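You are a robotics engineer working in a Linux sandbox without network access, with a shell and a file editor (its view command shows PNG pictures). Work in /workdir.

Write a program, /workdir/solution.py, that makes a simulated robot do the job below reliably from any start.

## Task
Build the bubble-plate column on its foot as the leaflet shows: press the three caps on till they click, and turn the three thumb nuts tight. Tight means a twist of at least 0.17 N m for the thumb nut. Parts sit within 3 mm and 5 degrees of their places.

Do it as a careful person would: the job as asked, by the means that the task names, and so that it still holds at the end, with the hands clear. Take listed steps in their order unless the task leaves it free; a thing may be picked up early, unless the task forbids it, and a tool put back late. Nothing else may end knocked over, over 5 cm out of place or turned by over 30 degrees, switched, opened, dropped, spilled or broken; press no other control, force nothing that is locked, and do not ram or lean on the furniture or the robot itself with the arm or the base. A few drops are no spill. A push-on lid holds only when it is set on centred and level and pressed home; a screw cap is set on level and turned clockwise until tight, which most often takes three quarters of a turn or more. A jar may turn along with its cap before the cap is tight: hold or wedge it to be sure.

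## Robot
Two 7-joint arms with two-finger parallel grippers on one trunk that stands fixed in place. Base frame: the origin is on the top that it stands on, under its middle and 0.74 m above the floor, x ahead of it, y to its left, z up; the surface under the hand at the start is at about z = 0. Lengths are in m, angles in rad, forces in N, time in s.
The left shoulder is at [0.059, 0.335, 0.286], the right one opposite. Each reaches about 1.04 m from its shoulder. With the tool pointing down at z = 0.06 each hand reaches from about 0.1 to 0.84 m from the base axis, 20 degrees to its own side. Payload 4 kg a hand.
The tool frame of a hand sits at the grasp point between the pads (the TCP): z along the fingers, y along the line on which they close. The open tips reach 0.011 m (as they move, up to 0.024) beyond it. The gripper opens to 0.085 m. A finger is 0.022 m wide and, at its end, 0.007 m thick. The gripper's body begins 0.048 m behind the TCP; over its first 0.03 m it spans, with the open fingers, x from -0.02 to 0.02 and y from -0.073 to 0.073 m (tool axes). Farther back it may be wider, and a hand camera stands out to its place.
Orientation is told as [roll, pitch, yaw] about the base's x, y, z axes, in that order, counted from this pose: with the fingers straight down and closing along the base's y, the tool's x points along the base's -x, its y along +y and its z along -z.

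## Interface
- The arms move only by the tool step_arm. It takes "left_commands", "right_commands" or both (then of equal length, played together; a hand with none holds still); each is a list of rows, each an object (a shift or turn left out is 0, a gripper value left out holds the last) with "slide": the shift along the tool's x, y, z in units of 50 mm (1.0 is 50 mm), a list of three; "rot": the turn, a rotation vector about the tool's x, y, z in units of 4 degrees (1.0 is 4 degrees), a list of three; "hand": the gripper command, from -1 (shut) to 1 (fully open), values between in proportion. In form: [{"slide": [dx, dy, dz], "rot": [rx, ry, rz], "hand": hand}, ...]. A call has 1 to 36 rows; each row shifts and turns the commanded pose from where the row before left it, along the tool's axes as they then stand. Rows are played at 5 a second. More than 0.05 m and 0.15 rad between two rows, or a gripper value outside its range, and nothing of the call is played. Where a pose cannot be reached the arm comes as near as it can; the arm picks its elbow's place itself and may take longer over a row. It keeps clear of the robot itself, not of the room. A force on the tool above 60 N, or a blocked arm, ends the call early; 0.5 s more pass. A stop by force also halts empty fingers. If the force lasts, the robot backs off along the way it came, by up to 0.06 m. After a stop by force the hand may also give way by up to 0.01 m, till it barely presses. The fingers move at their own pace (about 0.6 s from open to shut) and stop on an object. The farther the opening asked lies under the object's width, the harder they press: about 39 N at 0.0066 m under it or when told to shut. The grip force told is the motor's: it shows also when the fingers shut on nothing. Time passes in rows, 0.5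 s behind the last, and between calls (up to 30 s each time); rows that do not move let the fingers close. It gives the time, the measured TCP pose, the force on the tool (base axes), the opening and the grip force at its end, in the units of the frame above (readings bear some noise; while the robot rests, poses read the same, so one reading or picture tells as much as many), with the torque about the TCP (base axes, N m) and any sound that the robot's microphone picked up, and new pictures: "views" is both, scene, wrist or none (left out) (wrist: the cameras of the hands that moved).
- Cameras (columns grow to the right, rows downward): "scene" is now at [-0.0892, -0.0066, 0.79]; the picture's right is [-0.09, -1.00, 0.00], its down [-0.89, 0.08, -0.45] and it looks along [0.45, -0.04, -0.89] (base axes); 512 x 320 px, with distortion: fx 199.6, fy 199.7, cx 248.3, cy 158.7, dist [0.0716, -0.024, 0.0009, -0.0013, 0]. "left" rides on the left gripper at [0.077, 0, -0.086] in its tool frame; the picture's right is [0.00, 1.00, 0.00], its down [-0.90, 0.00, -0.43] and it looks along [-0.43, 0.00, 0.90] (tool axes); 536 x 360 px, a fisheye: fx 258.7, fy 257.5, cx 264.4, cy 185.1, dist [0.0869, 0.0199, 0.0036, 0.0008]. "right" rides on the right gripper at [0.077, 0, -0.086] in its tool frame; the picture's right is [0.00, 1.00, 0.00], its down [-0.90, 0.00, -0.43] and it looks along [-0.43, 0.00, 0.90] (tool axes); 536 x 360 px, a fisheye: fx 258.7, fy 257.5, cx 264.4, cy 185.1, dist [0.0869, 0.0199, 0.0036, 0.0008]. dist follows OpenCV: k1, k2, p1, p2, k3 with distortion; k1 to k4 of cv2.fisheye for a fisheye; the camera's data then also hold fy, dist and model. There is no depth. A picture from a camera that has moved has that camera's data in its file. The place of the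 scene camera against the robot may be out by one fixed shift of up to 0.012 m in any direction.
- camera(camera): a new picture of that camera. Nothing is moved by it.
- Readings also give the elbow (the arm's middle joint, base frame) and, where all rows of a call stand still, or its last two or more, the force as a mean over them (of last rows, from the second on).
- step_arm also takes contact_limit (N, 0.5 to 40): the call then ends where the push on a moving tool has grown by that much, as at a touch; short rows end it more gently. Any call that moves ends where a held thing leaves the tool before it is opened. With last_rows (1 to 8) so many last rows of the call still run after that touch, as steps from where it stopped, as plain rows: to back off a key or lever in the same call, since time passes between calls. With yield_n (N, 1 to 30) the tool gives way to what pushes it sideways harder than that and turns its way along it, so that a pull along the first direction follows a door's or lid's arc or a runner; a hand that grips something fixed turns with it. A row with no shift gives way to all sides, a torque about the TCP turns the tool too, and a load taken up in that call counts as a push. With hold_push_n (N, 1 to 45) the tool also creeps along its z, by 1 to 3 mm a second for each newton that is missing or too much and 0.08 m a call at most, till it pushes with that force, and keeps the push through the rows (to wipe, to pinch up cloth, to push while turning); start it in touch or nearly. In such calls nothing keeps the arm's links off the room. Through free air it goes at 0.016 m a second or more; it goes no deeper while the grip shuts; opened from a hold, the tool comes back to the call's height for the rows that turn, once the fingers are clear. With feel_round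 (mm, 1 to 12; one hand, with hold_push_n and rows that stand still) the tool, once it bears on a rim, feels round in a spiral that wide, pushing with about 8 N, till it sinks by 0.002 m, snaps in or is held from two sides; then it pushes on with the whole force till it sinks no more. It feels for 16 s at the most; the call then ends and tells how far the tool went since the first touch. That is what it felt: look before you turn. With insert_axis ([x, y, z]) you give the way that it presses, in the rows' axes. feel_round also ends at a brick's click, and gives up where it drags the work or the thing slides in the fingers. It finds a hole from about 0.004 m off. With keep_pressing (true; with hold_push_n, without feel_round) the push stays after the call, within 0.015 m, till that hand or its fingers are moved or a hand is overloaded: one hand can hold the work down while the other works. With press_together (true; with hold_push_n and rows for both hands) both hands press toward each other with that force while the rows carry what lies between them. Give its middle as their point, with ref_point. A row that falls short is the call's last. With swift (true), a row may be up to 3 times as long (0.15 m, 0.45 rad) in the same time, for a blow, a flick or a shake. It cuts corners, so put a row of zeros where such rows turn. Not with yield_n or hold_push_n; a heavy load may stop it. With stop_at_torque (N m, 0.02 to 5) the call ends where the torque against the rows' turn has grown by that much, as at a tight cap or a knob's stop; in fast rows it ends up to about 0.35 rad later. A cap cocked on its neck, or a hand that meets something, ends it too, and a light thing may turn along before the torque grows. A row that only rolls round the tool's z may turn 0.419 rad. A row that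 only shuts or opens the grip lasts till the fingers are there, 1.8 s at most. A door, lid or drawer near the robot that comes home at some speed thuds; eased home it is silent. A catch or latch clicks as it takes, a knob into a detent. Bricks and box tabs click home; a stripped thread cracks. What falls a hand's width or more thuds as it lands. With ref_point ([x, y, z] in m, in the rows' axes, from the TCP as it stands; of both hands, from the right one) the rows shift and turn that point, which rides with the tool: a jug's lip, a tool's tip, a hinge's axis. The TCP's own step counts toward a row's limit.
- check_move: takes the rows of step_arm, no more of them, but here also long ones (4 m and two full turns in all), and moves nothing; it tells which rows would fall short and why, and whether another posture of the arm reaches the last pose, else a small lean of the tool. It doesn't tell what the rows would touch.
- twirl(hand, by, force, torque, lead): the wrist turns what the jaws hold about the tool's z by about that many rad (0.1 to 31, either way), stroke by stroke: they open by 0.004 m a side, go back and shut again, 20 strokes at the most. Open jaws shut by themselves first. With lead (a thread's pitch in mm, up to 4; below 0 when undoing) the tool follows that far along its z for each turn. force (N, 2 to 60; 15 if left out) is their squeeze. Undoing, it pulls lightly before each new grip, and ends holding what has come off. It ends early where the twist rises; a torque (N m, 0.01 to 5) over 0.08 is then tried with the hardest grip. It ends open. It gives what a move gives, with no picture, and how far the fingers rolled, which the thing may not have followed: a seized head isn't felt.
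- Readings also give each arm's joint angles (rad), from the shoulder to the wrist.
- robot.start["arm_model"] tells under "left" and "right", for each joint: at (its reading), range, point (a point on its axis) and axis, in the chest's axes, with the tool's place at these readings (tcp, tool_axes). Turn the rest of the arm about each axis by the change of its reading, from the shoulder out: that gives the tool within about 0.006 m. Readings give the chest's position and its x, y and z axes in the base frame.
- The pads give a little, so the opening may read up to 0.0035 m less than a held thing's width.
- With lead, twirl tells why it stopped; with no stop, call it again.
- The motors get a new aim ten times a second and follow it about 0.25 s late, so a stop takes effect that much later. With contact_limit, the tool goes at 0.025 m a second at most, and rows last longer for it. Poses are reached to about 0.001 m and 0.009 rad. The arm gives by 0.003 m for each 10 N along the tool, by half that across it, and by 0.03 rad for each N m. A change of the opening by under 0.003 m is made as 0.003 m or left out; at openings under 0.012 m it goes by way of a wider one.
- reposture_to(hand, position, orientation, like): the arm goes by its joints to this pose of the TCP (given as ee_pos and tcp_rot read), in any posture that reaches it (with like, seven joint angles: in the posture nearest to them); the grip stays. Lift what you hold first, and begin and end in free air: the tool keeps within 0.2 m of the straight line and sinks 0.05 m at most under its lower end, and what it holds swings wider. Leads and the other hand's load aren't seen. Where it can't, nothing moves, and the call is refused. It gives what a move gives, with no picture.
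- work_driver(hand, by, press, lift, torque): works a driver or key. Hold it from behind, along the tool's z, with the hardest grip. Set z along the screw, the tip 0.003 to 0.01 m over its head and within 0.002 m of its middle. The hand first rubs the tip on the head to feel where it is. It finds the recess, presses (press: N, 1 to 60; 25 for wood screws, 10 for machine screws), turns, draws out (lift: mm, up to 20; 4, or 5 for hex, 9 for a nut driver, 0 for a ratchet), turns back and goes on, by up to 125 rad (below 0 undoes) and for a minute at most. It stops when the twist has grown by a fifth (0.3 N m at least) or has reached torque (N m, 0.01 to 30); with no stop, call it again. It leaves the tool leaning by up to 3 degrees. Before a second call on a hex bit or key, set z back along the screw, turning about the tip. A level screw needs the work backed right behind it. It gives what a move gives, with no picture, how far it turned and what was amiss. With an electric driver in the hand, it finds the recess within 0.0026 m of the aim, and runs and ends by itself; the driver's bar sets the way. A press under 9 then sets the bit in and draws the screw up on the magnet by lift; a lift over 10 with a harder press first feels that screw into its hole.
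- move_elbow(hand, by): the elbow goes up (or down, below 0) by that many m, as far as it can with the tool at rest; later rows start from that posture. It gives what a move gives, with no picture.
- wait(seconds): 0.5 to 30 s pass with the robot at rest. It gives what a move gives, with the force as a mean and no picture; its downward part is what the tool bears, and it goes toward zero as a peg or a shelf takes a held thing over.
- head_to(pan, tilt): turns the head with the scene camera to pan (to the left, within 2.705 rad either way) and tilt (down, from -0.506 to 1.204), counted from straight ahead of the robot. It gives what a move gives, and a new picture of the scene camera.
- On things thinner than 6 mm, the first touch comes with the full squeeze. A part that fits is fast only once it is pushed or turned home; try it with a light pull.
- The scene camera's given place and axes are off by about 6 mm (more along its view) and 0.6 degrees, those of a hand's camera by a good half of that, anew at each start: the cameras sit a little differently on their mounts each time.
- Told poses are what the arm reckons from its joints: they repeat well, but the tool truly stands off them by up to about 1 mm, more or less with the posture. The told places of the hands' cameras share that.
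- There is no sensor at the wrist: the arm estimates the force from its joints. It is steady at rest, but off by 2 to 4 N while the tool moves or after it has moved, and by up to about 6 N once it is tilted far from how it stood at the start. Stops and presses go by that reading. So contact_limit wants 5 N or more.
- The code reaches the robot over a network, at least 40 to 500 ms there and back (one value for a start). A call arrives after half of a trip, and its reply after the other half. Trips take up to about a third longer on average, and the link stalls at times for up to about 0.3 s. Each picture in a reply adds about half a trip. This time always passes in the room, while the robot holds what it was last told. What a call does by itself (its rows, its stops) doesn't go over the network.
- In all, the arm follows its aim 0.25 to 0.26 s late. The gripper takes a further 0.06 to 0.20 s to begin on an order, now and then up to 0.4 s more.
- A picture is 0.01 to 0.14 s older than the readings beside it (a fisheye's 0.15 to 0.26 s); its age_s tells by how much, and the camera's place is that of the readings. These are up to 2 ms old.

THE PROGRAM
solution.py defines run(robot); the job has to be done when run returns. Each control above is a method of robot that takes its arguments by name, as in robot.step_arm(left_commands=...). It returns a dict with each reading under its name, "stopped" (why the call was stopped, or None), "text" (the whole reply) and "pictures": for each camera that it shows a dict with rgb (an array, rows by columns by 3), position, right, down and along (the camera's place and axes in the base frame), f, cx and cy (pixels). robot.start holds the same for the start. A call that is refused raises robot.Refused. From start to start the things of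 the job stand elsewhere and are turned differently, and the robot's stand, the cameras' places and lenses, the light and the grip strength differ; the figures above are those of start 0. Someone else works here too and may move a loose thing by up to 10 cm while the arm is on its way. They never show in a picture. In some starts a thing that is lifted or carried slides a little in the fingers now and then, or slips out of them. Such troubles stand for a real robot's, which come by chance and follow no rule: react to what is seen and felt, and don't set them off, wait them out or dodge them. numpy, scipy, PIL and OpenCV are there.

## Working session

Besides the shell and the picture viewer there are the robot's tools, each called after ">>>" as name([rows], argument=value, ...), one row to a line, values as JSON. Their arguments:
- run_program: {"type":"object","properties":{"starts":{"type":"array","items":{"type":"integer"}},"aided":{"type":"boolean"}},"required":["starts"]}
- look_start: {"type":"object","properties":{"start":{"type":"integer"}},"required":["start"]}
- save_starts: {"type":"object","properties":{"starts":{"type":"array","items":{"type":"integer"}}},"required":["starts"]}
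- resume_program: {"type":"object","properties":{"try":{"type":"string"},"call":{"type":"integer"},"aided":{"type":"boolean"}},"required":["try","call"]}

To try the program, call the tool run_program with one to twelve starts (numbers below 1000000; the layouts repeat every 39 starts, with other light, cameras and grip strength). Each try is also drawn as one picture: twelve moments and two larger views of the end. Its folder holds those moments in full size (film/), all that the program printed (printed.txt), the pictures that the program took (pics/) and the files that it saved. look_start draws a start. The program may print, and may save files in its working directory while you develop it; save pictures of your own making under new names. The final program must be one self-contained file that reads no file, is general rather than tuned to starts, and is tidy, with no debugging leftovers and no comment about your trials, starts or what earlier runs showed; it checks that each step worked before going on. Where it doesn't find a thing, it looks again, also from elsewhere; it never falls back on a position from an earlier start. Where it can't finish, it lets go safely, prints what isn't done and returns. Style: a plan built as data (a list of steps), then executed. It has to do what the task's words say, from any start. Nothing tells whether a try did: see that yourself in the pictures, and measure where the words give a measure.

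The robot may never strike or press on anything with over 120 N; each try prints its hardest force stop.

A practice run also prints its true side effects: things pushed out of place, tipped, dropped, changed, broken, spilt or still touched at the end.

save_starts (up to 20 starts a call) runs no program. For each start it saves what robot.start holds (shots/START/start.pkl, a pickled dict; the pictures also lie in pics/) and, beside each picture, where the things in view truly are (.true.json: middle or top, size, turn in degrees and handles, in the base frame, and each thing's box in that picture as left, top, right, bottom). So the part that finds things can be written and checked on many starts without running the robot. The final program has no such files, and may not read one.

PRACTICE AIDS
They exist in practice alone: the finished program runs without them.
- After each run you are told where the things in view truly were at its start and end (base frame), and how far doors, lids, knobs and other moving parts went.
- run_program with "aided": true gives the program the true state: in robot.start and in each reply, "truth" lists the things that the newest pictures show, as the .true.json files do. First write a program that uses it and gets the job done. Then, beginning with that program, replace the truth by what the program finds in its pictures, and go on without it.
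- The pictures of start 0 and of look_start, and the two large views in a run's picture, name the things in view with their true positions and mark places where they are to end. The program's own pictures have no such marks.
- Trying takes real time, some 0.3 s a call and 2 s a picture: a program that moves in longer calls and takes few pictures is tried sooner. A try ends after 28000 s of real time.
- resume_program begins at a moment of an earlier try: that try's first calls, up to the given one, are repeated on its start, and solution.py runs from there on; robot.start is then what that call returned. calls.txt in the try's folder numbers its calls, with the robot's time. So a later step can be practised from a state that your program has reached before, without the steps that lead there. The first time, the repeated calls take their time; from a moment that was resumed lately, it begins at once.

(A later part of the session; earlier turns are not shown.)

```bash
cd /workdir; head -c 3500 runs/038_start5/log.txt; echo; sed -n 1180,1440p solution.py; ls runs/054_start1097/pics | grep png | tr '\n' ' '
```

```text
STEP find the foot and the parts
      [10] step_arm l=36 p [231.1 566.1 380.9] yaw -150.4 tilt 0.0 F [2.0, -0.7, -0.1] w 0.0851 q [-0.3 -0.1  0.6  1.7  0.   1.5  0.4]  
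      [12] step_arm l=7 p [159.5 602.9 381.4] yaw -109.8 tilt 0.2 F [1.0, -0.6, 0.8] w 0.0851 q [-0.5 -0.1  0.7  1.7  0.1  1.5 -0.1]  
      [22] step_arm r=36 p [ 366.3 -498.7  363.1] yaw -145.3 tilt 0.3 F [1.3, 0.6, -0.6] w 0.0851 q [-0.4  0.1  0.1  1.6 -0.   1.5  1.1]  
      [28] step_arm r=26 p [ 159.3 -602.4  381.9] yaw 110.1 tilt 0.3 F [0.9, 1.6, -1.2] w 0.0851 q [-0.8 -0.1  0.4  1.7  0.   1.5 -0. ]  
      [30] step_arm r=1 p [ 159.2 -602.7  379.7] yaw 109.7 tilt 0.4 F [-0.5, 2.0, -1.3] w 0.0851 q [-0.8 -0.1  0.4  1.7  0.   1.5 -0. ]  
      [36] step_arm l=10 p [449.9 503.1 320.4] yaw -90.0 tilt 0.2 F [1.6, -0.3, 0.0] w 0.0851 q [-0.1  0.3  0.5  1.5 -0.1  1.4 -1. ]  
      picture v000 left
      [40] step_arm l=4 p [450.5 382.9 320.5] yaw -90.0 tilt 0.2 F [-0.4, -0.3, 0.8] w 0.0851 q [ 0.2  0.2  0.4  1.6 -0.1  1.4 -1.3]  
      picture v001 left
      [44] step_arm l=4 p [449.7 262.4 320. ] yaw -90.0 tilt 0.4 F [-0.2, 0.8, 1.4] w 0.0851 q [ 0.4  0.2  0.3  1.6 -0.1  1.4 -1.7]  
      picture v002 left
      [48] step_arm l=4 p [449.6 142.3 320.1] yaw -90.0 tilt 0.3 F [0.6, 0.9, -1.2] w 0.0851 q [ 0.6  0.3  0.2  1.5 -0.1  1.4 -1.9]  
      picture v003 left
      [52] step_arm l=4 p [449.3  22.6 320. ] yaw -90.1 tilt 0.3 F [0.3, 0.0, 0.0] w 0.0851 q [ 0.8  0.5  0.2  1.2 -0.1  1.5 -2.2]  
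      picture v004 left
      [61] step_arm l=33 p [ 224.7 -327.5  304.2] yaw 89.9 tilt 15.0 F [0.4, 0.0, 2.6] w 0.0851 q [ 1.2  0.8 -0.5  0.8  0.3  1.4  0.1]  
      [64] step_arm l=1 p [ 225.9 -327.2  301.9] yaw 89.9 tilt 15.0 F [-0.7, -0.5, 3.3] w 0.0851 q [ 1.2  0.8 -0.5  0.8  0.3  1.3  0.1]  
      picture v005 left
      [68] step_arm l=7 p [ 219.9 -182.5  319.2] yaw 90.1 tilt 0.2 F [0.9, 0.2, -0.7] w 0.0851 q [ 1.   0.6 -0.5  1.   0.3  1.6  0.1]  
      picture v006 left
      [72] step_arm l=4 p [219.7 -62.6 318.7] yaw 90.1 tilt 0.1 F [1.2, -0.8, 1.6] w 0.0851 q [ 0.8  0.3 -0.5  1.5  0.2  1.4  0.2]  
      picture v007 left
      [76] step_arm l=4 p [219.5  56.8 319.7] yaw 90.0 tilt 0.3 F [1.2, -1.3, 1.8] w 0.0851 q [ 0.6  0.  -0.5  1.8  0.   1.3  0.5]  
      picture v008 left
      [82] step_arm l=16 p [199.6 521.7 310.2] yaw 90.1 tilt 14.6 F [2.1, -1.7, 0.8] w 0.0851 q [-0.5  0.   0.4  1.9  0.   1.5  2.5]  
      picture v009 left
      [86] step_arm l=5 p [198.1 654.1 319.9] yaw 105.2 tilt 0.0 F [2.6, -0.9, 0.4] w 0.0851 q [-0.7  0.1  0.6  1.7 -0.1  1.3  2.6]  
      [89] step_arm l=1 p [200.1 654.8 319.1] yaw 105.1 tilt 0.1 F [1.6, -0.5, 1.4] w 0.0851 q [-0.7  0.1  0.6  1.7 -0.1  1.3  2.6]  
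      picture v010 left
      [98] step_arm l=31 p [159.7 602.8 381.4] yaw -109.7 tilt 0.2 F [-0.5, -0.4, -0.6] w 0.0851 q [-0.6 -0.1  0.6  1.7  0.   1.5 -0.1]  
      [105] step_arm r=23 p [451.4 -97.3 319.1] yaw -90.2 tilt 0.6 F [0.4, 0.2, -0.4] w 0.0851 q [ 0.3  0.4 -0.4  1.4  0.2  1.4  0.9]  
      picture v011 right
      [109] step_arm r=4 p [ 451.4 -218.3  319.3] yaw -90.3 tilt 0.3 F [-1.9, 3.3, -1.1] w 0.0851 q [-0.   0.3 -0.4  1.5  0.1  1.4  1.2]  
      picture v012 right
      [112] step_arm r=4 p [ 451.1 -338.6  320.3] yaw -90.3 tilt 0.2 F [0.7, 3.1, 0.2] w 0.0851 q [-0.3  0.2 -0.3  1.6  0.1  1.4  1.5]  
      [115] step_arm r=1 p [ 449.8 -337.   318.6] yaw -90.3 tilt 0.3 F [1.6, 1.8, 0.5] w 0.0851 q [-0.3  0.2 -0.3  1.6  0.1  1.3  1.5]  
      picture v013 right
   
# ---------------------------------------------------------------- what the robot knows

class World:
    def __init__(self, robot):
        self.robot = robot
        readings = dict(robot.start)
        self.arms = [Arm(robot, name, readings) for name in ("left", "right")]
        self.table = None
        self.fixtures = [Thing(TRUNK, pose())]
        self.column, self.loose = [], []
        self.clutter = np.zeros((0, 3))
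        self.seated, self.tried, self.clicked = {}, set(), set()
        self.last_seen = {}
        self.survey_offsets = itertools.cycle((0.0, 0.06, -0.03, 0.03))

    def other(self, arm):
        return self.arms[arm is self.arms[0]]

    def room(self, arm, but=(), other=None):
        """The room for this arm; unless told where the other one is, it is taken to be parked."""
        things = [thing.skin for thing in self.fixtures + self.column + self.loose if thing not in but]
        return Room(arm, self.table, np.vstack([self.clutter, *things]), other or self.other(arm).berth)

    def make_way(self, arm):
        self.park(self.other(arm))
        if arm.folded:
            arm.raise_elbow()
        if arm.folded:
            self.park(arm)

    def travel(self, arm, goal, width=None):
        self.make_way(arm)
        self.room(arm).travel(goal, width)

    def park(self, arm):
        """Takes the arm out to its own side, as far as the wall allows."""
        def go_aside(*distances):
            room = self.room(arm, other=self.other(arm).body())
            places = [arm.from_posture([distance, arm.side * heading * DEG, 0.36, np.pi, 0, 0])
                      for heading in range(70, -40, -10) for distance in distances]
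            room.travel(next((T for T in places if room.free(T, FULL_OPEN) > 0.02), places[-1]))

        if arm.folded:
            go_aside(0.32)
            arm.unfold()
        if not arm.parked:
            go_aside(0.4, 0.3)
            arm.parked, arm.berth = True, arm.body()

    def look(self, arm, target, eye, **wishes):
        """A view of the target from the eye, or None if the arm cannot put its camera there."""
        self.make_way(arm)
        room = self.room(arm)
        _, T = room.look_pose(target, eye, **wishes)
        if T is None or room.route(T, FULL_OPEN) is None:
            return None
        room.travel(T, FULL_OPEN)
        return arm.picture()

    def look_round(self, target, height, arms=None, count=3):
        """Views of the target from several sides and from that high over it, by the arm that has it easiest."""
        views = []
        for arm in sorted(arms or self.arms, key=lambda arm: (arm.foot is None, arm.stretch(target))):
            heading = np.arctan2(*(target - arm.shoulder)[1::-1])
            rolls = np.linspace(70, 290, count)[::1 if arm.present_posture()[3] < np.pi else -1]
            for yaw in heading + rolls * DEG:
                eyes = (target + polar(-0.36 * height, yaw, height * higher) for higher in (1.0, 1.3, 1.7))
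                views += itertools.islice(filter(None, (self.look(arm, target, eye, yaw=yaw) for eye in eyes)), 1)
            if len(views) >= 2:
                break
        return views

    def find_table(self):
        for pan, tilt in ((0, 1.05), (0.4, 1.15), (-0.4, 1.15)):
            self.table = find_table(View(self.robot.head_to(pan=pan, tilt=tilt)["pictures"]["scene"]))
            if self.table is not None:
                return
        raise Trouble("the mat is not to be seen")

    def survey(self):
        """Views of the whole mat from above the leaflet's height, and from other places than the time before."""
        rows = np.linspace(0.48, -0.48, 9) + next(self.survey_offsets)
        spots = [apply(self.table.frame, np.array([-back, row, 0]))
                 for back, order in ((0.27, 1), (0.5, -1)) for row in rows[::order]]
        wishes = {"yaw": yaw_of(self.table.frame) + 90 * DEG, "period": TURN / 2}
        for arm in self.arms:
            self.park(arm)
        rooms = [self.room(arm) for arm in self.arms]
        chosen = [min(rooms, key=lambda room: room.look_pose(spot, spot + 0.405 * UP, haste=0, **wishes)[0]).arm
                  for spot in spots]
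        views = [self.look(arm, spot, spot + 0.405 * UP, **wishes)
                 for arm in self.arms for spot, by in zip(spots, chosen) if by is arm]
        return [view for view in views if view is not None]

    def chart(self, views, spot=None, reach=0.0):
        corners = apply(self.table.frame, ground((-0.8, -0.6), (0.01, 0.61), 0.4).reshape(-1, 3))
        low, high = (corners.min(0), corners.max(0)) if spot is None else (spot - reach, spot + reach)
        chart = Chart(views, self.table, low, high, self.fixtures[1:])
        for thing in self.fixtures + self.column[:1]:
            chart.explain(thing, 0.008 if thing.shape is FOOT else 0.014)
        return chart

    def find_fixtures(self, views):
        del self.fixtures[1:]
        leaflet = find_leaflet(self.chart(views), self.table)
        if leaflet is None:
            raise Trouble("the leaflet is not to be seen")
        self.fixtures.append(leaflet)

    def circle_foot(self, arm, foot):
        """Close views of the foot, with the hand turned differently for each."""
        heading = np.arctan2(*(foot.pose[:3, 3] - arm.shoulder)[1::-1])
        stations = [(45, 0.22, 0.25, 0), (100, 0.31, 0.1, 0.45), (150, 0.21, 0.3, -0.25),
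                    (205, 0.21, 0.2, 0.25), (260, 0.31, 0.35, -0.45), (315, 0.22, 0.25, 0)]
        ring, views = foot.pose[:3, 3] + 0.048 * UP, []
        for roll, height, ahead, aside in stations[::1 if arm.present_posture()[3] < np.pi else -1]:
            yaw = heading + roll * DEG
            views.append(self.look(arm, ring, ring + height * apply(spin(yaw), np.array([-ahead, aside, 1])), yaw=yaw))
        return [view for view in views if view is not None]

    def find_foot(self, views):
        """Finds the foot, and calibrates each hand's camera on it."""
        for foot in find_foot(self.chart(views), views)[:3]:
            self.clutter = circle(foot.pose[:3, 3] + FOOT.height * UP, ROD_CIRCLE * MM, 5 * MM)[0]
            for arm in sorted(self.arms, key=lambda arm: arm.stretch(foot.pose)):
                close = self.circle_foot(arm, foot)
                far = best_views([view for view in views if view.arm is arm], foot.pose[:3, 3] + 0.048 * UP, 4)
                fit = calibrate(arm, foot, close + far, 1 * MM if self.column else 20 * MM)
                if fit.support < SURE:
                    arm.camera_fix = np.zeros(9)
                    if len(close) >= 3 and not self.column:
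                        break
                elif len(close) >= 3:
                    arm.foot, foot = fit.pose, fit
                    self.column = [fit]
            if self.column:
                self.clutter = np.zeros((0, 3))
                return
        raise Trouble("the foot is not to be seen")

    def missing(self):
        known = self.column + self.loose + [arm.load for arm in self.arms if arm.load]
        return [shape for shape, count in PARTS.items() if sum(thing.shape is shape for thing in known) < count]

    def things(self, but=None):
        return [thing for thing in self.fixtures + self.column + self.loose if thing is not but]

    def lose(self, thing):
        self.last_seen[thing.shape] = thing.middle * [1, 1, 0]
        self.loose = [other for other in self.loose if other is not thing]

    def admit(self, chart, found, least):
        """Takes the best of these finds for the parts that are missing; tells whether it took any."""
        before = len(self.loose)
        for thing in sorted(found, key=lambda thing: -thing.support):
            taken = any(np.linalg.norm(thing.middle - other.middle) < 0.018 for other in self.loose[before:])
            if thing.support > least and thing.shape in self.missing() and not taken:
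                self.loose.append(thing)
                chart.explain(thing)
        return len(self.loose) > before

    def update(self, views, spot=None, reach=0.0):
        """Brings what is known of the loose things up to date, on the whole mat or round a spot."""
        chart = self.chart(views, spot, reach)
        for thing in list(self.loose):
            if chart.knows(thing.middle[None])[0]:
                others = around(thing.middle, self.things(thing))
                near = best_views(views, thing.middle + thing.shape.middle, 6, others)
                again = fitted([thing, *at_other_levels(thing)], near, disc(4 * MM, MM), others)
                if again.support < LIKELY:
                    self.lose(thing)
                    continue
                thing.pose, thing.support = again.pose, again.support
            chart.explain(thing)
        for shape in self.missing():
            if shape.radius > 0.02:
                self.admit(chart, find_large(shape, chart, views, self.things()), LIKELY)
        for thorough in (False, True, True):
            shapes, found = [shape for shape in self.missing() if shape.radius < 0.02], []
            for blob in chart.blobs() if shapes else ():
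                if len(blob) < 200:
                    found += find_small(shapes, blob, views, self.things(), any_way_up=thorough)
                elif thorough and len(blob) < 2500:
                    found += find_small(shapes, blob, views, self.things(), LEVELS)
            if thorough and shapes and len(self.column) == 1 and chart.knows(self.column[0].middle[None])[0]:
                hollow = self.column[0].pose[:3, 3] + disc(0.028, 2 * MM)
                found += find_small(shapes, hollow, views, self.things(), (0.008,))
            if not self.admit(chart, found, LIKELY if thorough else SURE) and thorough:
                break
        self.map_clutter(chart, views)

    def map_clutter(self, chart, views):
        """Whatever else stands on the mat: each unexplained place is taken to be as tall as the views allow."""
        base = np.vstack([np.zeros((0, 3)), *chart.blobs()])[::2]
        stacks = [self.clutter[~chart.knows(self.clutter)], base + 0.018 * UP]
        for height in (0.03, 0.045, 0.06):
            for view in views if len(base) else ():
                points = base + height * UP
                pixels = view.project(points)
                base = base[~view.shows(points, pixels) | (sample(view.tint, pixels[None])[0, :, 0] > 0.1)]
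                if len(base) == 0:
                    break
            stacks.append(base + height * UP)
        self.clutter = np.vstack(stacks)

    def take_stock(self):
        self.find_table()
        views = self.survey()
        self.find_fixtures(views)
        self.find_foot(views)
        self.update(views)

    def inspect(self, spot, height=0.19, reach=0.11):
        """Looks closely at a spot on the mat and takes note of what is there."""
        views = self.look_round(spot * [1, 1, 0] + 0.015 * UP, height)
        if views:
            self.update(views, spot, reach)
        return views

    def settle_way_up(self, thing, views):
        """Some parts look much the same whichever way up they are, so every way is tried on them."""
        if thing.shape in TILTS:
            reach = 0.7 * thing.shape.radius
            patch, level = thing.middle * [1, 1, 0] + disc(reach, min(reach / 4, 3 * MM)), thing.skin[:, 2].min()
            fits = [fit for level in ((0.0, level) if level > 4 * MM else (0.0,))
                    for fit in find_small([thing.shape], patch, views, self.things(thing), (level,), True)]
            best = likeliest(fits)
            if best.support > thing.support + 0.02:
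                thing.pose, thing.support = best.pose, best.support

    def locate(self, shape, near=None):
        """A loose part of this shape with close views of it.

        Looks again, ever more widely, if it is not in its place or the views leave a doubt.
        """
        near, doubted = self.column[0].pose if near is None else near, []
        for attempt in range(5):
            known = [thing for thing in self.loose if thing.shape is shape]
            if known:
                spot = max(known, key=lambda thing: min(thing.support, 0.5) - apart(thing.pose, near)).middle
                views = self.inspect(spot, 0.175 + 0.3 * shape.height)
                found = [thing for thing in self.loose if thing.shape is shape and apart(thing.middle, spot) < 0.02]
                if found and views:
                    self.settle_way_up(found[0], views)
                    if found[0].support > BEYOND_DOUBT.get(shape, SURE):
                        return found[0], views
                    doubted.append((found[0], views))
                    self.loose.remove(found[0])
            if shape in self.missing():
                if attempt < 2 and shape in self.last_seen:
                    self.inspect(self.last_seen.pop(shape), 0.3, 0.2)
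                else:
                    self.update(self.survey())
        if not doubted:
            raise Trouble(f"the {shape.name} is not to be found")
        thing, views = max(doubted, key=lambda doubt: doubt[0].support)
        self.loose = [thing] + [other for other in self.loose if other.shape is not shape
                                or other.support > SURE and apart(other.middle, thing.middle) > 0.02]
        return thing, views


000_left.png 000_right.png 000_scene.png 001_scene.png 018_left.png 021_left.png 025_left.png 028_left.png 032_left.png 039_left.png 043_left.png 046_left.png 052_left.png 056_left.png 066_right.png 070_right.png 073_right.png 077_right.png 080_right.png 084_right.png 087_right.png 091_right.png 096_right.png 099_right.png 105_right.png 109_right.png 112_right.png 117_right.png 126_left.png 129_left.png 133_left.png 136_left.png 139_left.png 143_left.png 156_right.png 162_right.png 168_right.png 191_right.png 194_right.png 198_right.png 211_left.png 214_left.png 218_left.png 224_left.png 227_left.png 230_left.png 233_left.png 249_left.png 254_left.png 284_right.png 289_right.png 294_right.png 316_right.png 321_right.png 326_right.png 348_right.png 353_right.png 358_right.png 
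```

```bash
cd /workdir; python3 - <<'E'
import cv2,glob,numpy as np
fs=sorted(glob.glob('runs/054_start1097/pics/*_right.png'))[-6:]
ims=[cv2.imread(f) for f in fs]
cv2.imwrite('v/a.png',np.vstack([np.hstack(ims[:3]),np.hstack(ims[3:])]))
E
ls tools; cat tools/build.py; cat runs/054_start1097/pics/358_right.json
```

```text
base.py
build.py
ed.py
fix25.pkl
lg.sh
lib.py
m2.py
m3.py
m4.py
m_foot.py
mfit.py
mont.py
show.py
sm.py
tab.py
unused.py
vi.py
xb.py
import sys,glob,os
def source(debug=True,extra=(),skip=()):
    s=''
    for f in sorted(glob.glob('/workdir/src/*.py')):
        if os.path.basename(f)[0] in skip: continue
        s+=open(f).read()
    for f in extra: s+='\n\n'+open(f).read()
    if not debug:
        s='\n'.join(l for l in s.split('\n') if not l.rstrip().endswith('#D')).rstrip()+'\n'
    return s
if __name__=='__main__':
    a=sys.argv[1:]
    open('/workdir/solution.py','w').write(source('--final' not in a,[x for x in a if x.endswith('.py')]))
{"position": [0.3432, 0.0334, 0.2043], "right": [-0.2584, -0.9661, 0.0028], "down": [-0.8721, 0.2345, 0.4296], "along": [-0.4157, 0.1085, -0.903], "f": 258.7, "cx": 264.4, "cy": 185.1, "fy": 257.5, "dist": [0.0869, 0.0199, 0.0036, 0.0008], "model": "fisheye", "age_s": 0.223}
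```

View /workdir/v/a.png

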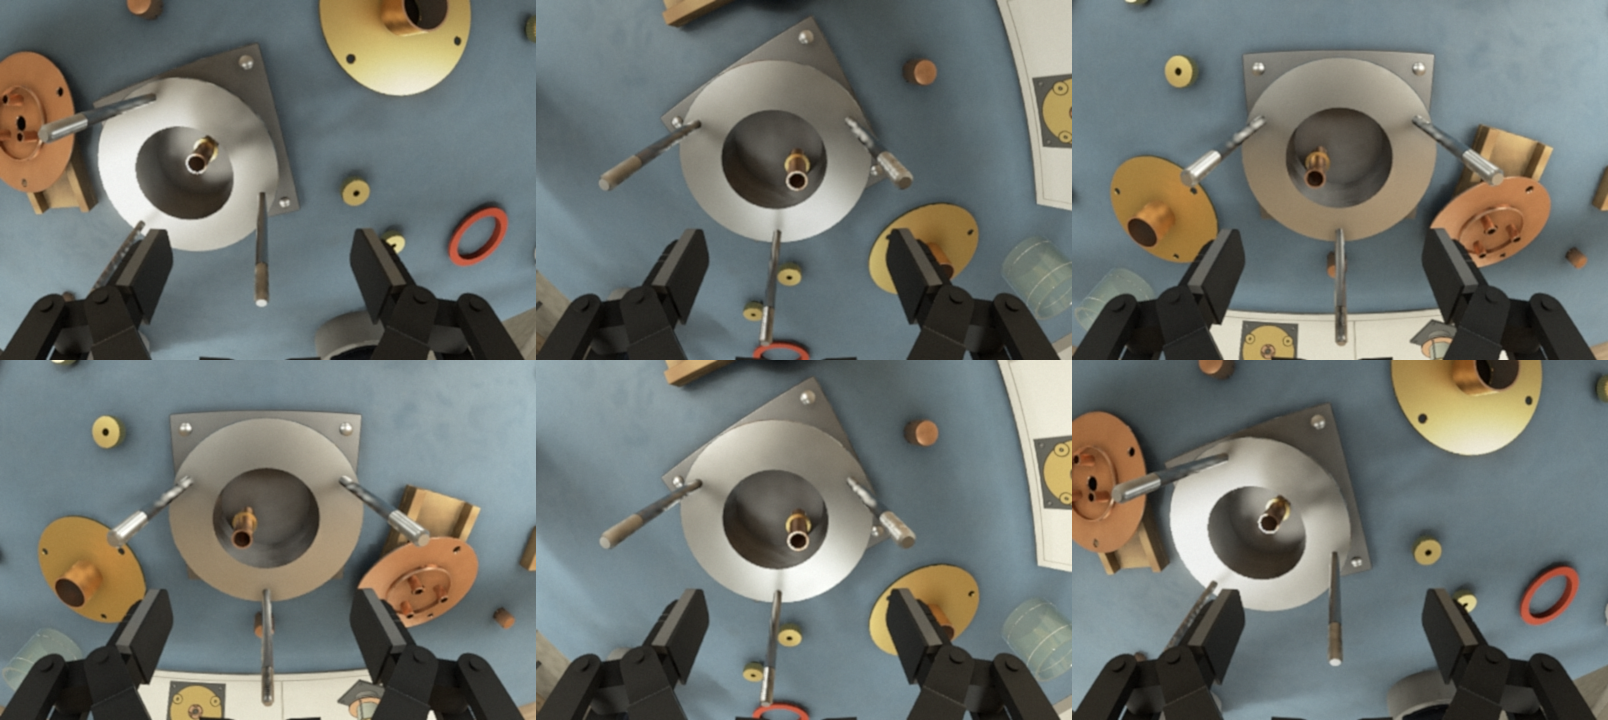

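>>> save_starts(starts=[1097])

```text
shots/1097: start.pkl, pics/000_scene.true.json, pics/000_right.true.json, pics/000_left.true.json
```

```bash
cd /workdir; grep -v "step_arm" runs/038_start5/log.txt | sed -n 25,90p | cut -c1-220; sed -n 215,470p solution.py
```

```text
      picture v019 right
      picture v020 right
      picture v021 right
      picture v022 right
      [169] move_elbow hand=right by=0.25 p [268.5 113.3 182.4] yaw 120.0 tilt 0.2 F [0.2, 0.0, -0.4] w 0.0851 q [ 1.4  0.6  0.4  1.6 -0.2  1.1 -2. ]  
      picture v023 right
calibrated right 6 3 [290.1  99.7   0. ] yaw 0.1 tilt 0.0 0.73 [-4.6 -1.8 -2.   5.7  6.3  3.7  1.6 -0.1 -1.7]
      picture v024 left
      picture v025 left
      picture v026 left
      [207] move_elbow hand=left by=0.25 p [337.  127.4 172.4] yaw 105.2 tilt 0.0 F [-1.4, -1.7, 0.2] w 0.0851 q [ 0.3  0.3 -0.5  2.   0.2  0.8  0.5]  
      picture v027 left
      picture v028 left
      [219] move_elbow hand=left by=0.25 p [311.8  99.4 181.7] yaw 0.1 tilt 0.2 F [-0.9, -0.1, 2.1] w 0.0851 q [ 0.4  0.3 -0.4  2.   0.1  0.9  2.3]  
      picture v029 left
calibrated left 6 4 [289.3 100.8   0. ] yaw 0.0 tilt 0.0 0.73 [ 0.7  1.1 -5.8  6.3 -1.7  2.4 -0.5 -0.8 -2.2]
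    large plate [368.7 246.4  15. ] yaw 39.2 tilt 12.9 0.69
  found plate [368.7 246.4  15. ] yaw 39.2 tilt 12.9 0.69
    large flange [407.8 -23.5  -0.2] yaw 21.0 tilt 0.8 0.66
  found flange [407.8 -23.5  -0.2] yaw 21.0 tilt 0.8 0.66
    large gasket [ 124.5 -161.9    0.8] yaw -0.0 tilt 0.1 0.75
  found gasket [ 124.5 -161.9    0.8] yaw -0.0 tilt 0.1 0.75
    large glass [ 482.4 -179.7   -0.4] yaw 0.0 tilt 0.8 0.57
  found glass [ 482.4 -179.7   -0.4] yaw 0.0 tilt 0.8 0.57
    blob [ 336. -214.] 142 nut/0/0 0.69 cap/0/0 0.13 pipe/0/0 0.12
    blob [159. -51.] 136 nut/0/1 0.70 cap/0/0 0.14 pipe/0/0 0.13
    blob [228. -18.] 131 nut/0/1 0.77 cap/0/0 0.12 pipe/0/-0 0.10
    blob [409.  99.] 88 nut/0/-0 0.13 cap/0/0 0.69 pipe/0/0 0.33
    blob [153. 360.] 90 nut/0/-0 0.13 cap/0/0 0.74 pipe/0/0 0.33
    blob [427. 401.] 87 nut/0/-0 0.12 cap/0/0 0.73 pipe/0/-0 0.35
  found nut [227.7 -17.7   0.9] yaw 0.0 tilt 0.0 0.77
  found cap [152.9 359.9   0.4] yaw 0.0 tilt 0.1 0.74
  found cap [427.  401.6   0. ] yaw 0.0 tilt 0.1 0.73
  found nut [159.2 -50.4   0.6] yaw -0.0 tilt 0.0 0.7
  found nut [ 335.7 -213.7    0.3] yaw -0.0 tilt 0.0 0.69
  found cap [409.9  98.3   0.2] yaw 0.0 tilt 0.1 0.69
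    blob [ -26. -352.] 673 pipe/0/18 0.17
    blob [291. 248.] 511 pipe/0/0 0.32
    blob [-18. 327.] 292 pipe/0/18 0.21
    blob [330. 420.] 757 pipe/0/-0 0.24
    blob [289. 101.] 613 pipe/0/8 0.54
  found pipe [297.9  83.8   8.1] yaw 0.0 tilt 0.3 0.54
STEP clear the foot
      picture v030 right
      picture v031 right
      [279] move_elbow hand=right by=0.25 p [274.9  70.7 140.7] yaw 150.2 tilt 0.4 F [-0.5, -0.5, 1.1] w 0.0851 q [ 1.2  0.5  0.2  1.7 -0.2  0.9 -1.4]  
      picture v032 right
  again nut [228.6 -18.1   1. ] yaw 0.0 tilt 0.1 0.75
  again pipe [298.4  84.6   8.4] yaw 0.0 tilt 0.1 0.66
    blob [298.  85.] 49 pipe/0/0 0.43 pipe/180/48 0.51 pipe/93/8 0.41
    blob [298.  85.] 49 pipe/0/9 0.66 pipe/180/57 0.45 pipe/94/17 0.29
  grasp pipe ('left', 1.88, 0.0284, '[-0.   0.  66.5] yaw -152.0 tilt 0.0', 'tool', '[298.3  84.6  74.9] yaw -152.0 tilt 0.1')
      picture v033 left
      [343] move_elbow hand=left by=0.25 p [ 282.1 -114.3  179.2] yaw 120.1 tilt 0.1 F [-0.6, -1.8, 0.2] w 0.0851 q [ 0.8  0.6 -0.4  1.5  0.3  1.1 -0.3]  
      picture v034 left
      [353] move_elbow hand=left by=0.25 p [265.2 -91.3 179.2] yaw 15.0 tilt 0.3 F [-0.8, -0.1, 0.0] w 0.0851 q [ 0.9  0.5 -0.3  1.6  0.1  1.   1.6]  
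      picture v035 left
  again flange [408.2 -22.9  -0.7] yaw 21.1 tilt 0.3 0.69
  again nut [227.9 -17.1   0.4] yaw 0.0 tilt 0.1 0.77
  again nut [159.1 -49.8   0. ] yaw 0.0 tilt 0.0 0.76
  again nut [ 336.2 -213.    -0.2] yaw -0.0 tilt 0.1 0.8
      [367] move_elbow hand=left by=0.25 p [298.   83.3 108.1] yaw -151.9 tilt 0.1 F [-1.4, 0.4, -1.3] w 0.0285 q [ 1.2  0.4  0.5  2.1 -0.3  0.6 -1. ]  
      picture v036 left
    track pipe [-0.7  0.8  0. ] 0.6 0.6
     -> [297.6  85.2   8.4] yaw -152.0 tilt 0.2 TRUE-EST [ 0.3 -0.2 -0.4] yaw 9.0 tilt 0
      crept [ 0.1 -0.5 -0. ] [ 0.22 -0.13 -0.41]
    def call(self, control, **arguments):
        try:
            reply = getattr(self.robot, control)(**arguments)
        except self.robot.Refused as refusal:
            raise Trouble(f"{control} was refused: {refusal}") from None
        self.readings.update(reply)
        self.readings["stopped"] = reply.get("stopped")
        if reply.get("heard"):
            self.heard.append(str(reply["heard"]))
        return reply

    def posture(self, T):
        """A tool pose as the wrist's distance and heading from the shoulder, the height, the roll and the lean."""
        out = T[:3, 3] - WRIST * T[:3, 2] - self.shoulder
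        heading = np.arctan2(out[1], out[0])
        turned = spin(-heading) @ T @ DOWN
        return np.array([np.hypot(*out[:2]), heading, T[2, 3], yaw_of(turned) % TURN, *lean_to(turned[:3, 2])[:2]])

    def from_posture(self, posture):
        distance, heading, height, roll, *lean = posture
        T = spin(heading) @ pose(rotation=rot([*lean, 0])) @ spin(roll) @ DOWN
        T[:2, 3] = (self.shoulder + polar(distance, heading) + WRIST * T[:3, 2])[:2]
        T[2, 3] = height
        return T

    def present_posture(self):
        posture = self.posture(self.aim)
        roll = np.pi - self.side * self.reading("joint angles")[6]
        posture[3] = roll + wrap(posture[3] - roll)
        return posture

    def joints(self, T):
        """Where the elbow and the wrist are at this tool pose, with the elbow up."""
        wrist = T[:3, 3] - WRIST * T[:3, 2]
        out = wrist - self.shoulder
        span = np.linalg.norm(out)
        bend = np.arccos(np.clip((span ** 2 + FOREARM ** 2 - UPPER_ARM ** 2) / (2 * span * FOREARM), -1, 1))
        return wrist - FOREARM * rot(unit(np.array([-out[1], out[0], 0])) * bend) @ out / span, wrist

    def links(self, elbow, wrist):
        return np.vstack([np.linspace(self.shoulder, elbow, 9)[3:], np.linspace(elbow, wrist, 7)[1:]])

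    def body(self):
        """Points along the hand and the arm as they are now, and the room to be left round each."""
        hand = self.pose[:3, 3] - np.linspace(0.02, WRIST, 7)[:, None] * self.pose[:3, 2]
        links = self.links(np.array(self.reading("elbow")), hand[-1])
        radii = [0.06, 0.1, 0.1, 0.1, 0.06, 0.06, 0.06] + [LINK_RADIUS + 0.025] * len(links)
        return np.vstack([hand, links]), np.array(radii)

    def stretch(self, place):
        """How far a place is from where this arm works best."""
        return abs(apart(self.shoulder, place) - 0.48)

    def shuns(self, T):
        """Whether the arm has failed to get to a pose much like this one before."""
        return any(apart(T, bad) < 0.03 and np.linalg.norm(rotvec(inverse(T) @ bad)) < 25 * DEG for bad in self.balked)

    def strain(self, T, most_roll=160 * DEG):
        """How near the arm is to the ends of its joints at this pose: 1 or more is out of reach."""
        elbow, wrist = self.joints(T)
        out, forearm = wrist - self.shoulder, unit(wrist - elbow)
        hinge = unit(np.cross(forearm, T[:3, 2]))
        twist = np.arccos(np.clip(hinge @ unit(np.array([-out[1], out[0], 0])), -1, 1))
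        flex = np.arccos(np.clip(forearm @ T[:3, 2], -1, 1))
        roll = np.arccos(np.clip(-hinge @ T[:3, 1], -1, 1))
        return max((np.linalg.norm(out) - 0.485) / (LONGEST - 0.485), (0.485 - np.hypot(*out[:2])) / (0.485 - SHORTEST),
                   twist / (95 * DEG), abs(flex - 62 * DEG) / (54 * DEG), roll / most_roll,
                   abs(np.arctan2(out[1], out[0])) / (135 * DEG))

    def raised(self, posture, height):
        """This posture with the tool at least that high, and drawn in if it has to be."""
        if height <= posture[2]:
            return posture
        posture = np.r_[posture[:2], height, posture[3:]]
        rise = height + WRIST * np.cos(np.hypot(*posture[4:])) - self.shoulder[2]
        posture[0] = np.clip(posture[0], SHORTEST + 0.01, np.sqrt((LONGEST - 0.015) ** 2 - rise ** 2))
        return posture

    def sweep(self, a, b):
        """Tool poses from one posture to another: this way never winds the wrist past its stop."""
        count = int(np.abs((b - a) * [1, max(a[0], b[0]), 1, 0.15, 0.3, 0.3]).max() / 0.012) + 1
        return [self.from_posture(posture) for posture in np.linspace(a, b, count + 1)[1:]]

    def line(self, goal, count=40):
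        turn, shift = rotvec(inverse(self.aim) @ goal), goal[:3, 3] - self.aim[:3, 3]
        return [pose(self.aim[:3, 3] + shift * share, self.aim[:3, :3] @ rot(turn * share))
                for share in np.linspace(0, 1, count + 1)[1:]]

    def rows(self, path, stride):
        """Rows that follow the path from the present aim, each at most one stride long."""
        rows, at = [], self.aim
        for T, following in zip(path, path[1:] + [None]):
            if following is not None:
                further = inverse(at) @ following
                if np.linalg.norm(further[:3, 3]) <= stride and np.linalg.norm(rotvec(further)) <= 0.14:
                    continue
            step = inverse(at) @ T
            shift, turn = step[:3, 3], rotvec(step)
            parts = int(max(np.linalg.norm(shift) / stride, np.linalg.norm(turn) / 0.14) * 0.999) + 1
            rows += [{"slide": (rot(-turn * i / parts) @ shift / parts / 0.05).tolist(),
                      "rot": (turn / parts / (4 * DEG)).tolist()} for i in range(parts)]
            at = T
        return rows

    def play(self, rows, **options):
        """Plays the rows; tells why they were stopped, if they were."""
        for first in range(0, len(rows), 36):
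            reply = self.call("step_arm", **{f"{self.name}_commands": rows[first:first + 36]}, **options)
            if reply["stopped"]:
                self.aim = self.pose
                return reply["stopped"]
        return None

    def follow(self, path, stride=0.04, width=None, **options):
        rows = self.rows(path, stride)
        if width is not None:
            rows[0]["hand"] = self.opening(width)
        self.aim = path[-1]
        return self.play(rows, **options)

    def go(self, goal, stride=0.02, width=None, **options):
        """Moves straight through free air and comes to rest at the goal."""
        stopped = self.follow(self.line(goal), stride, width, **options)
        if stopped:
            raise Trouble(f"the {self.name} arm was {stopped}")
        self.settle(goal)

    def settle(self, goal):
        for last in (False, False, True):
            self.rest()
            miss = inverse(goal) @ self.pose
            far, turned = np.linalg.norm(miss[:3, 3]), np.linalg.norm(rotvec(miss))
            if far < (4 if last else 1.8) * MM and turned < (2 if last else 0.9) * DEG:
                return
            self.aim = self.pose
            if last or far > 0.04 or turned > 20 * DEG or self.follow(self.line(goal), 0.01):
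                self.balked.append(goal)
                raise Trouble(f"the {self.name} arm does not get to its aim")

    def creep(self, goal, stride=2 * MM, force=8):
        """Moves gently to a goal close by, and takes out on the way what the arm has missed its last aim by."""
        self.aim = self.pose
        allowed = (2.5 if self.touch(goal, stride, force) else 5) * MM
        if np.linalg.norm((self.pose - goal)[:3, 3]) > allowed:
            if self.load is None:
                self.balked.append(goal)
            raise Trouble(f"something is in the way of the {self.name} hand")

    def touch(self, goal, stride=1 * MM, force=6):
        """Moves straight toward the goal until something bears on the tool; tells whether anything did."""
        stopped = self.follow(self.line(goal), stride, contact_limit=force)
        self.rest()
        return stopped is not None

    def push(self, force, **options):
        """Presses straight down with this force."""
        self.play([{}] * 8, hold_push_n=force, insert_axis=(-self.pose[2, :3]).tolist(), **options)
        self.aim = self.pose

    def ease(self, idle):
        """Takes the push off the tool; idle is the upward force that it read when it was free."""
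        self.rest()
        self.aim = self.pose
        self.follow([shifted(self.aim, GIVE * max(0.0, self.borne - idle - 2) * UP)], 3 * MM)
        self.rest()
        self.aim = self.pose

    def raise_elbow(self):
        elbow, _ = self.joints(self.pose)
        if np.linalg.norm(self.reading("elbow") - elbow) > 0.07:
            with suppress(Trouble):
                self.call("move_elbow", hand=self.name, by=0.25)

    @property
    def folded(self):
        """Whether the shoulder has flipped over, which can happen at an upright upper arm and cuts the reach short."""
        return abs(self.reading("joint angles")[2]) > np.pi / 2

    def unfold(self):
        """With the upper arm upright, turns the shoulder back while the tool stays where it is."""
        for _ in range(3):
            first, _, third, *others = self.reading("joint angles")
            if self.folded:
                with suppress(Trouble):
                    self.call("reposture_to", hand=self.name, position=self.reading("ee_pos"),
                              orientation=self.reading("tcp_rot"), like=[first - third, 0, 0, *others])
        self.aim = self.pose

    def rest(self):
        self.call("wait", seconds=0.5)

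    @staticmethod
    def opening(width):
        return float(np.clip(2 * width / FULL_OPEN - 1, -1, 1))

    def grip(self, width):
        self.play([{"hand": self.opening(width)}])

    def picture(self):
        picture = self.robot.camera(camera=self.name)["pictures"][self.name]
        return View(picture, self, self.pose, self.width)



# ---------------------------------------------------------------- pictures

class View:
    """A picture with its camera. A hand's picture also knows the tool's pose and the fingers' opening."""

    def __init__(self, picture, arm=None, tool=None, width=None):
        self.lens, self.arm, self.tool, self.width = picture, arm, tool, width
        self.rgb = picture["rgb"].astype(np.float32)
        self.size = np.array(self.rgb.shape[1::-1])

    def camera(self, fix=None):
        if self.arm is None:
            return pose(self.lens["position"], np.array([self.lens[axis] for axis in ("right", "down", "along")]).T)
        fix = self.arm.camera_fix if fix is None else fix
        return self.tool @ CAMERA_MOUNT @ pose(fix[:3], rot(fix[3:6]))

    @property
    def eye(self):
        return self.camera()[:3, 3]

    def project(self, points, fix=None):
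        lens, k = self.lens, self.lens["dist"]
        local = apply(inverse(self.camera(fix)), points)
        across = np.hypot(local[..., 0], local[..., 1]) + 1e-12
        angle = np.arctan2(across, local[..., 2])
        if lens["model"] == "fisheye":
            radius = angle * np.polyval([k[3], k[2], k[1], k[0], 1], angle ** 2)
        else:
            slope = np.tan(np.minimum(angle, 1.05))
            radius = slope * np.polyval([k[1], k[0], 1], slope ** 2)
        focal, centre = np.array([lens["f"], lens["fy"]]), np.array([lens["cx"], lens["cy"]])
        if self.arm is not None:
            fix = self.arm.camera_fix if fix is None else fix
            focal, centre = focal * (1 + fix[6]), centre + fix[7:9]
        return local[..., :2] * (radius / across)[..., None] * focal + centre

    def within(self, pixels):
        return ((pixels > 2) & (pixels < self.size - 3)).all(-1)

    def shows(self, points, pixels):
        """Which of the points are in the picture and not behind the hand."""
        seen = self.within(pixels)
        back = inverse(self.tool)
        eye = apply(back, self.eye)
        low = seen & (pixels[..., 1] > 175)
        fingers = grown(hand_boxes(round(self.width, 3))[:-5], 0.8 * MM)
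        seen[low] = ~behind_boxes(eye, apply(back, points[low]) - eye, fingers)
        return seen

    @cached_property
    def tensor(self):
        smooth = cv2.GaussianBlur(self.rgb, (0, 0), 0.7)
```

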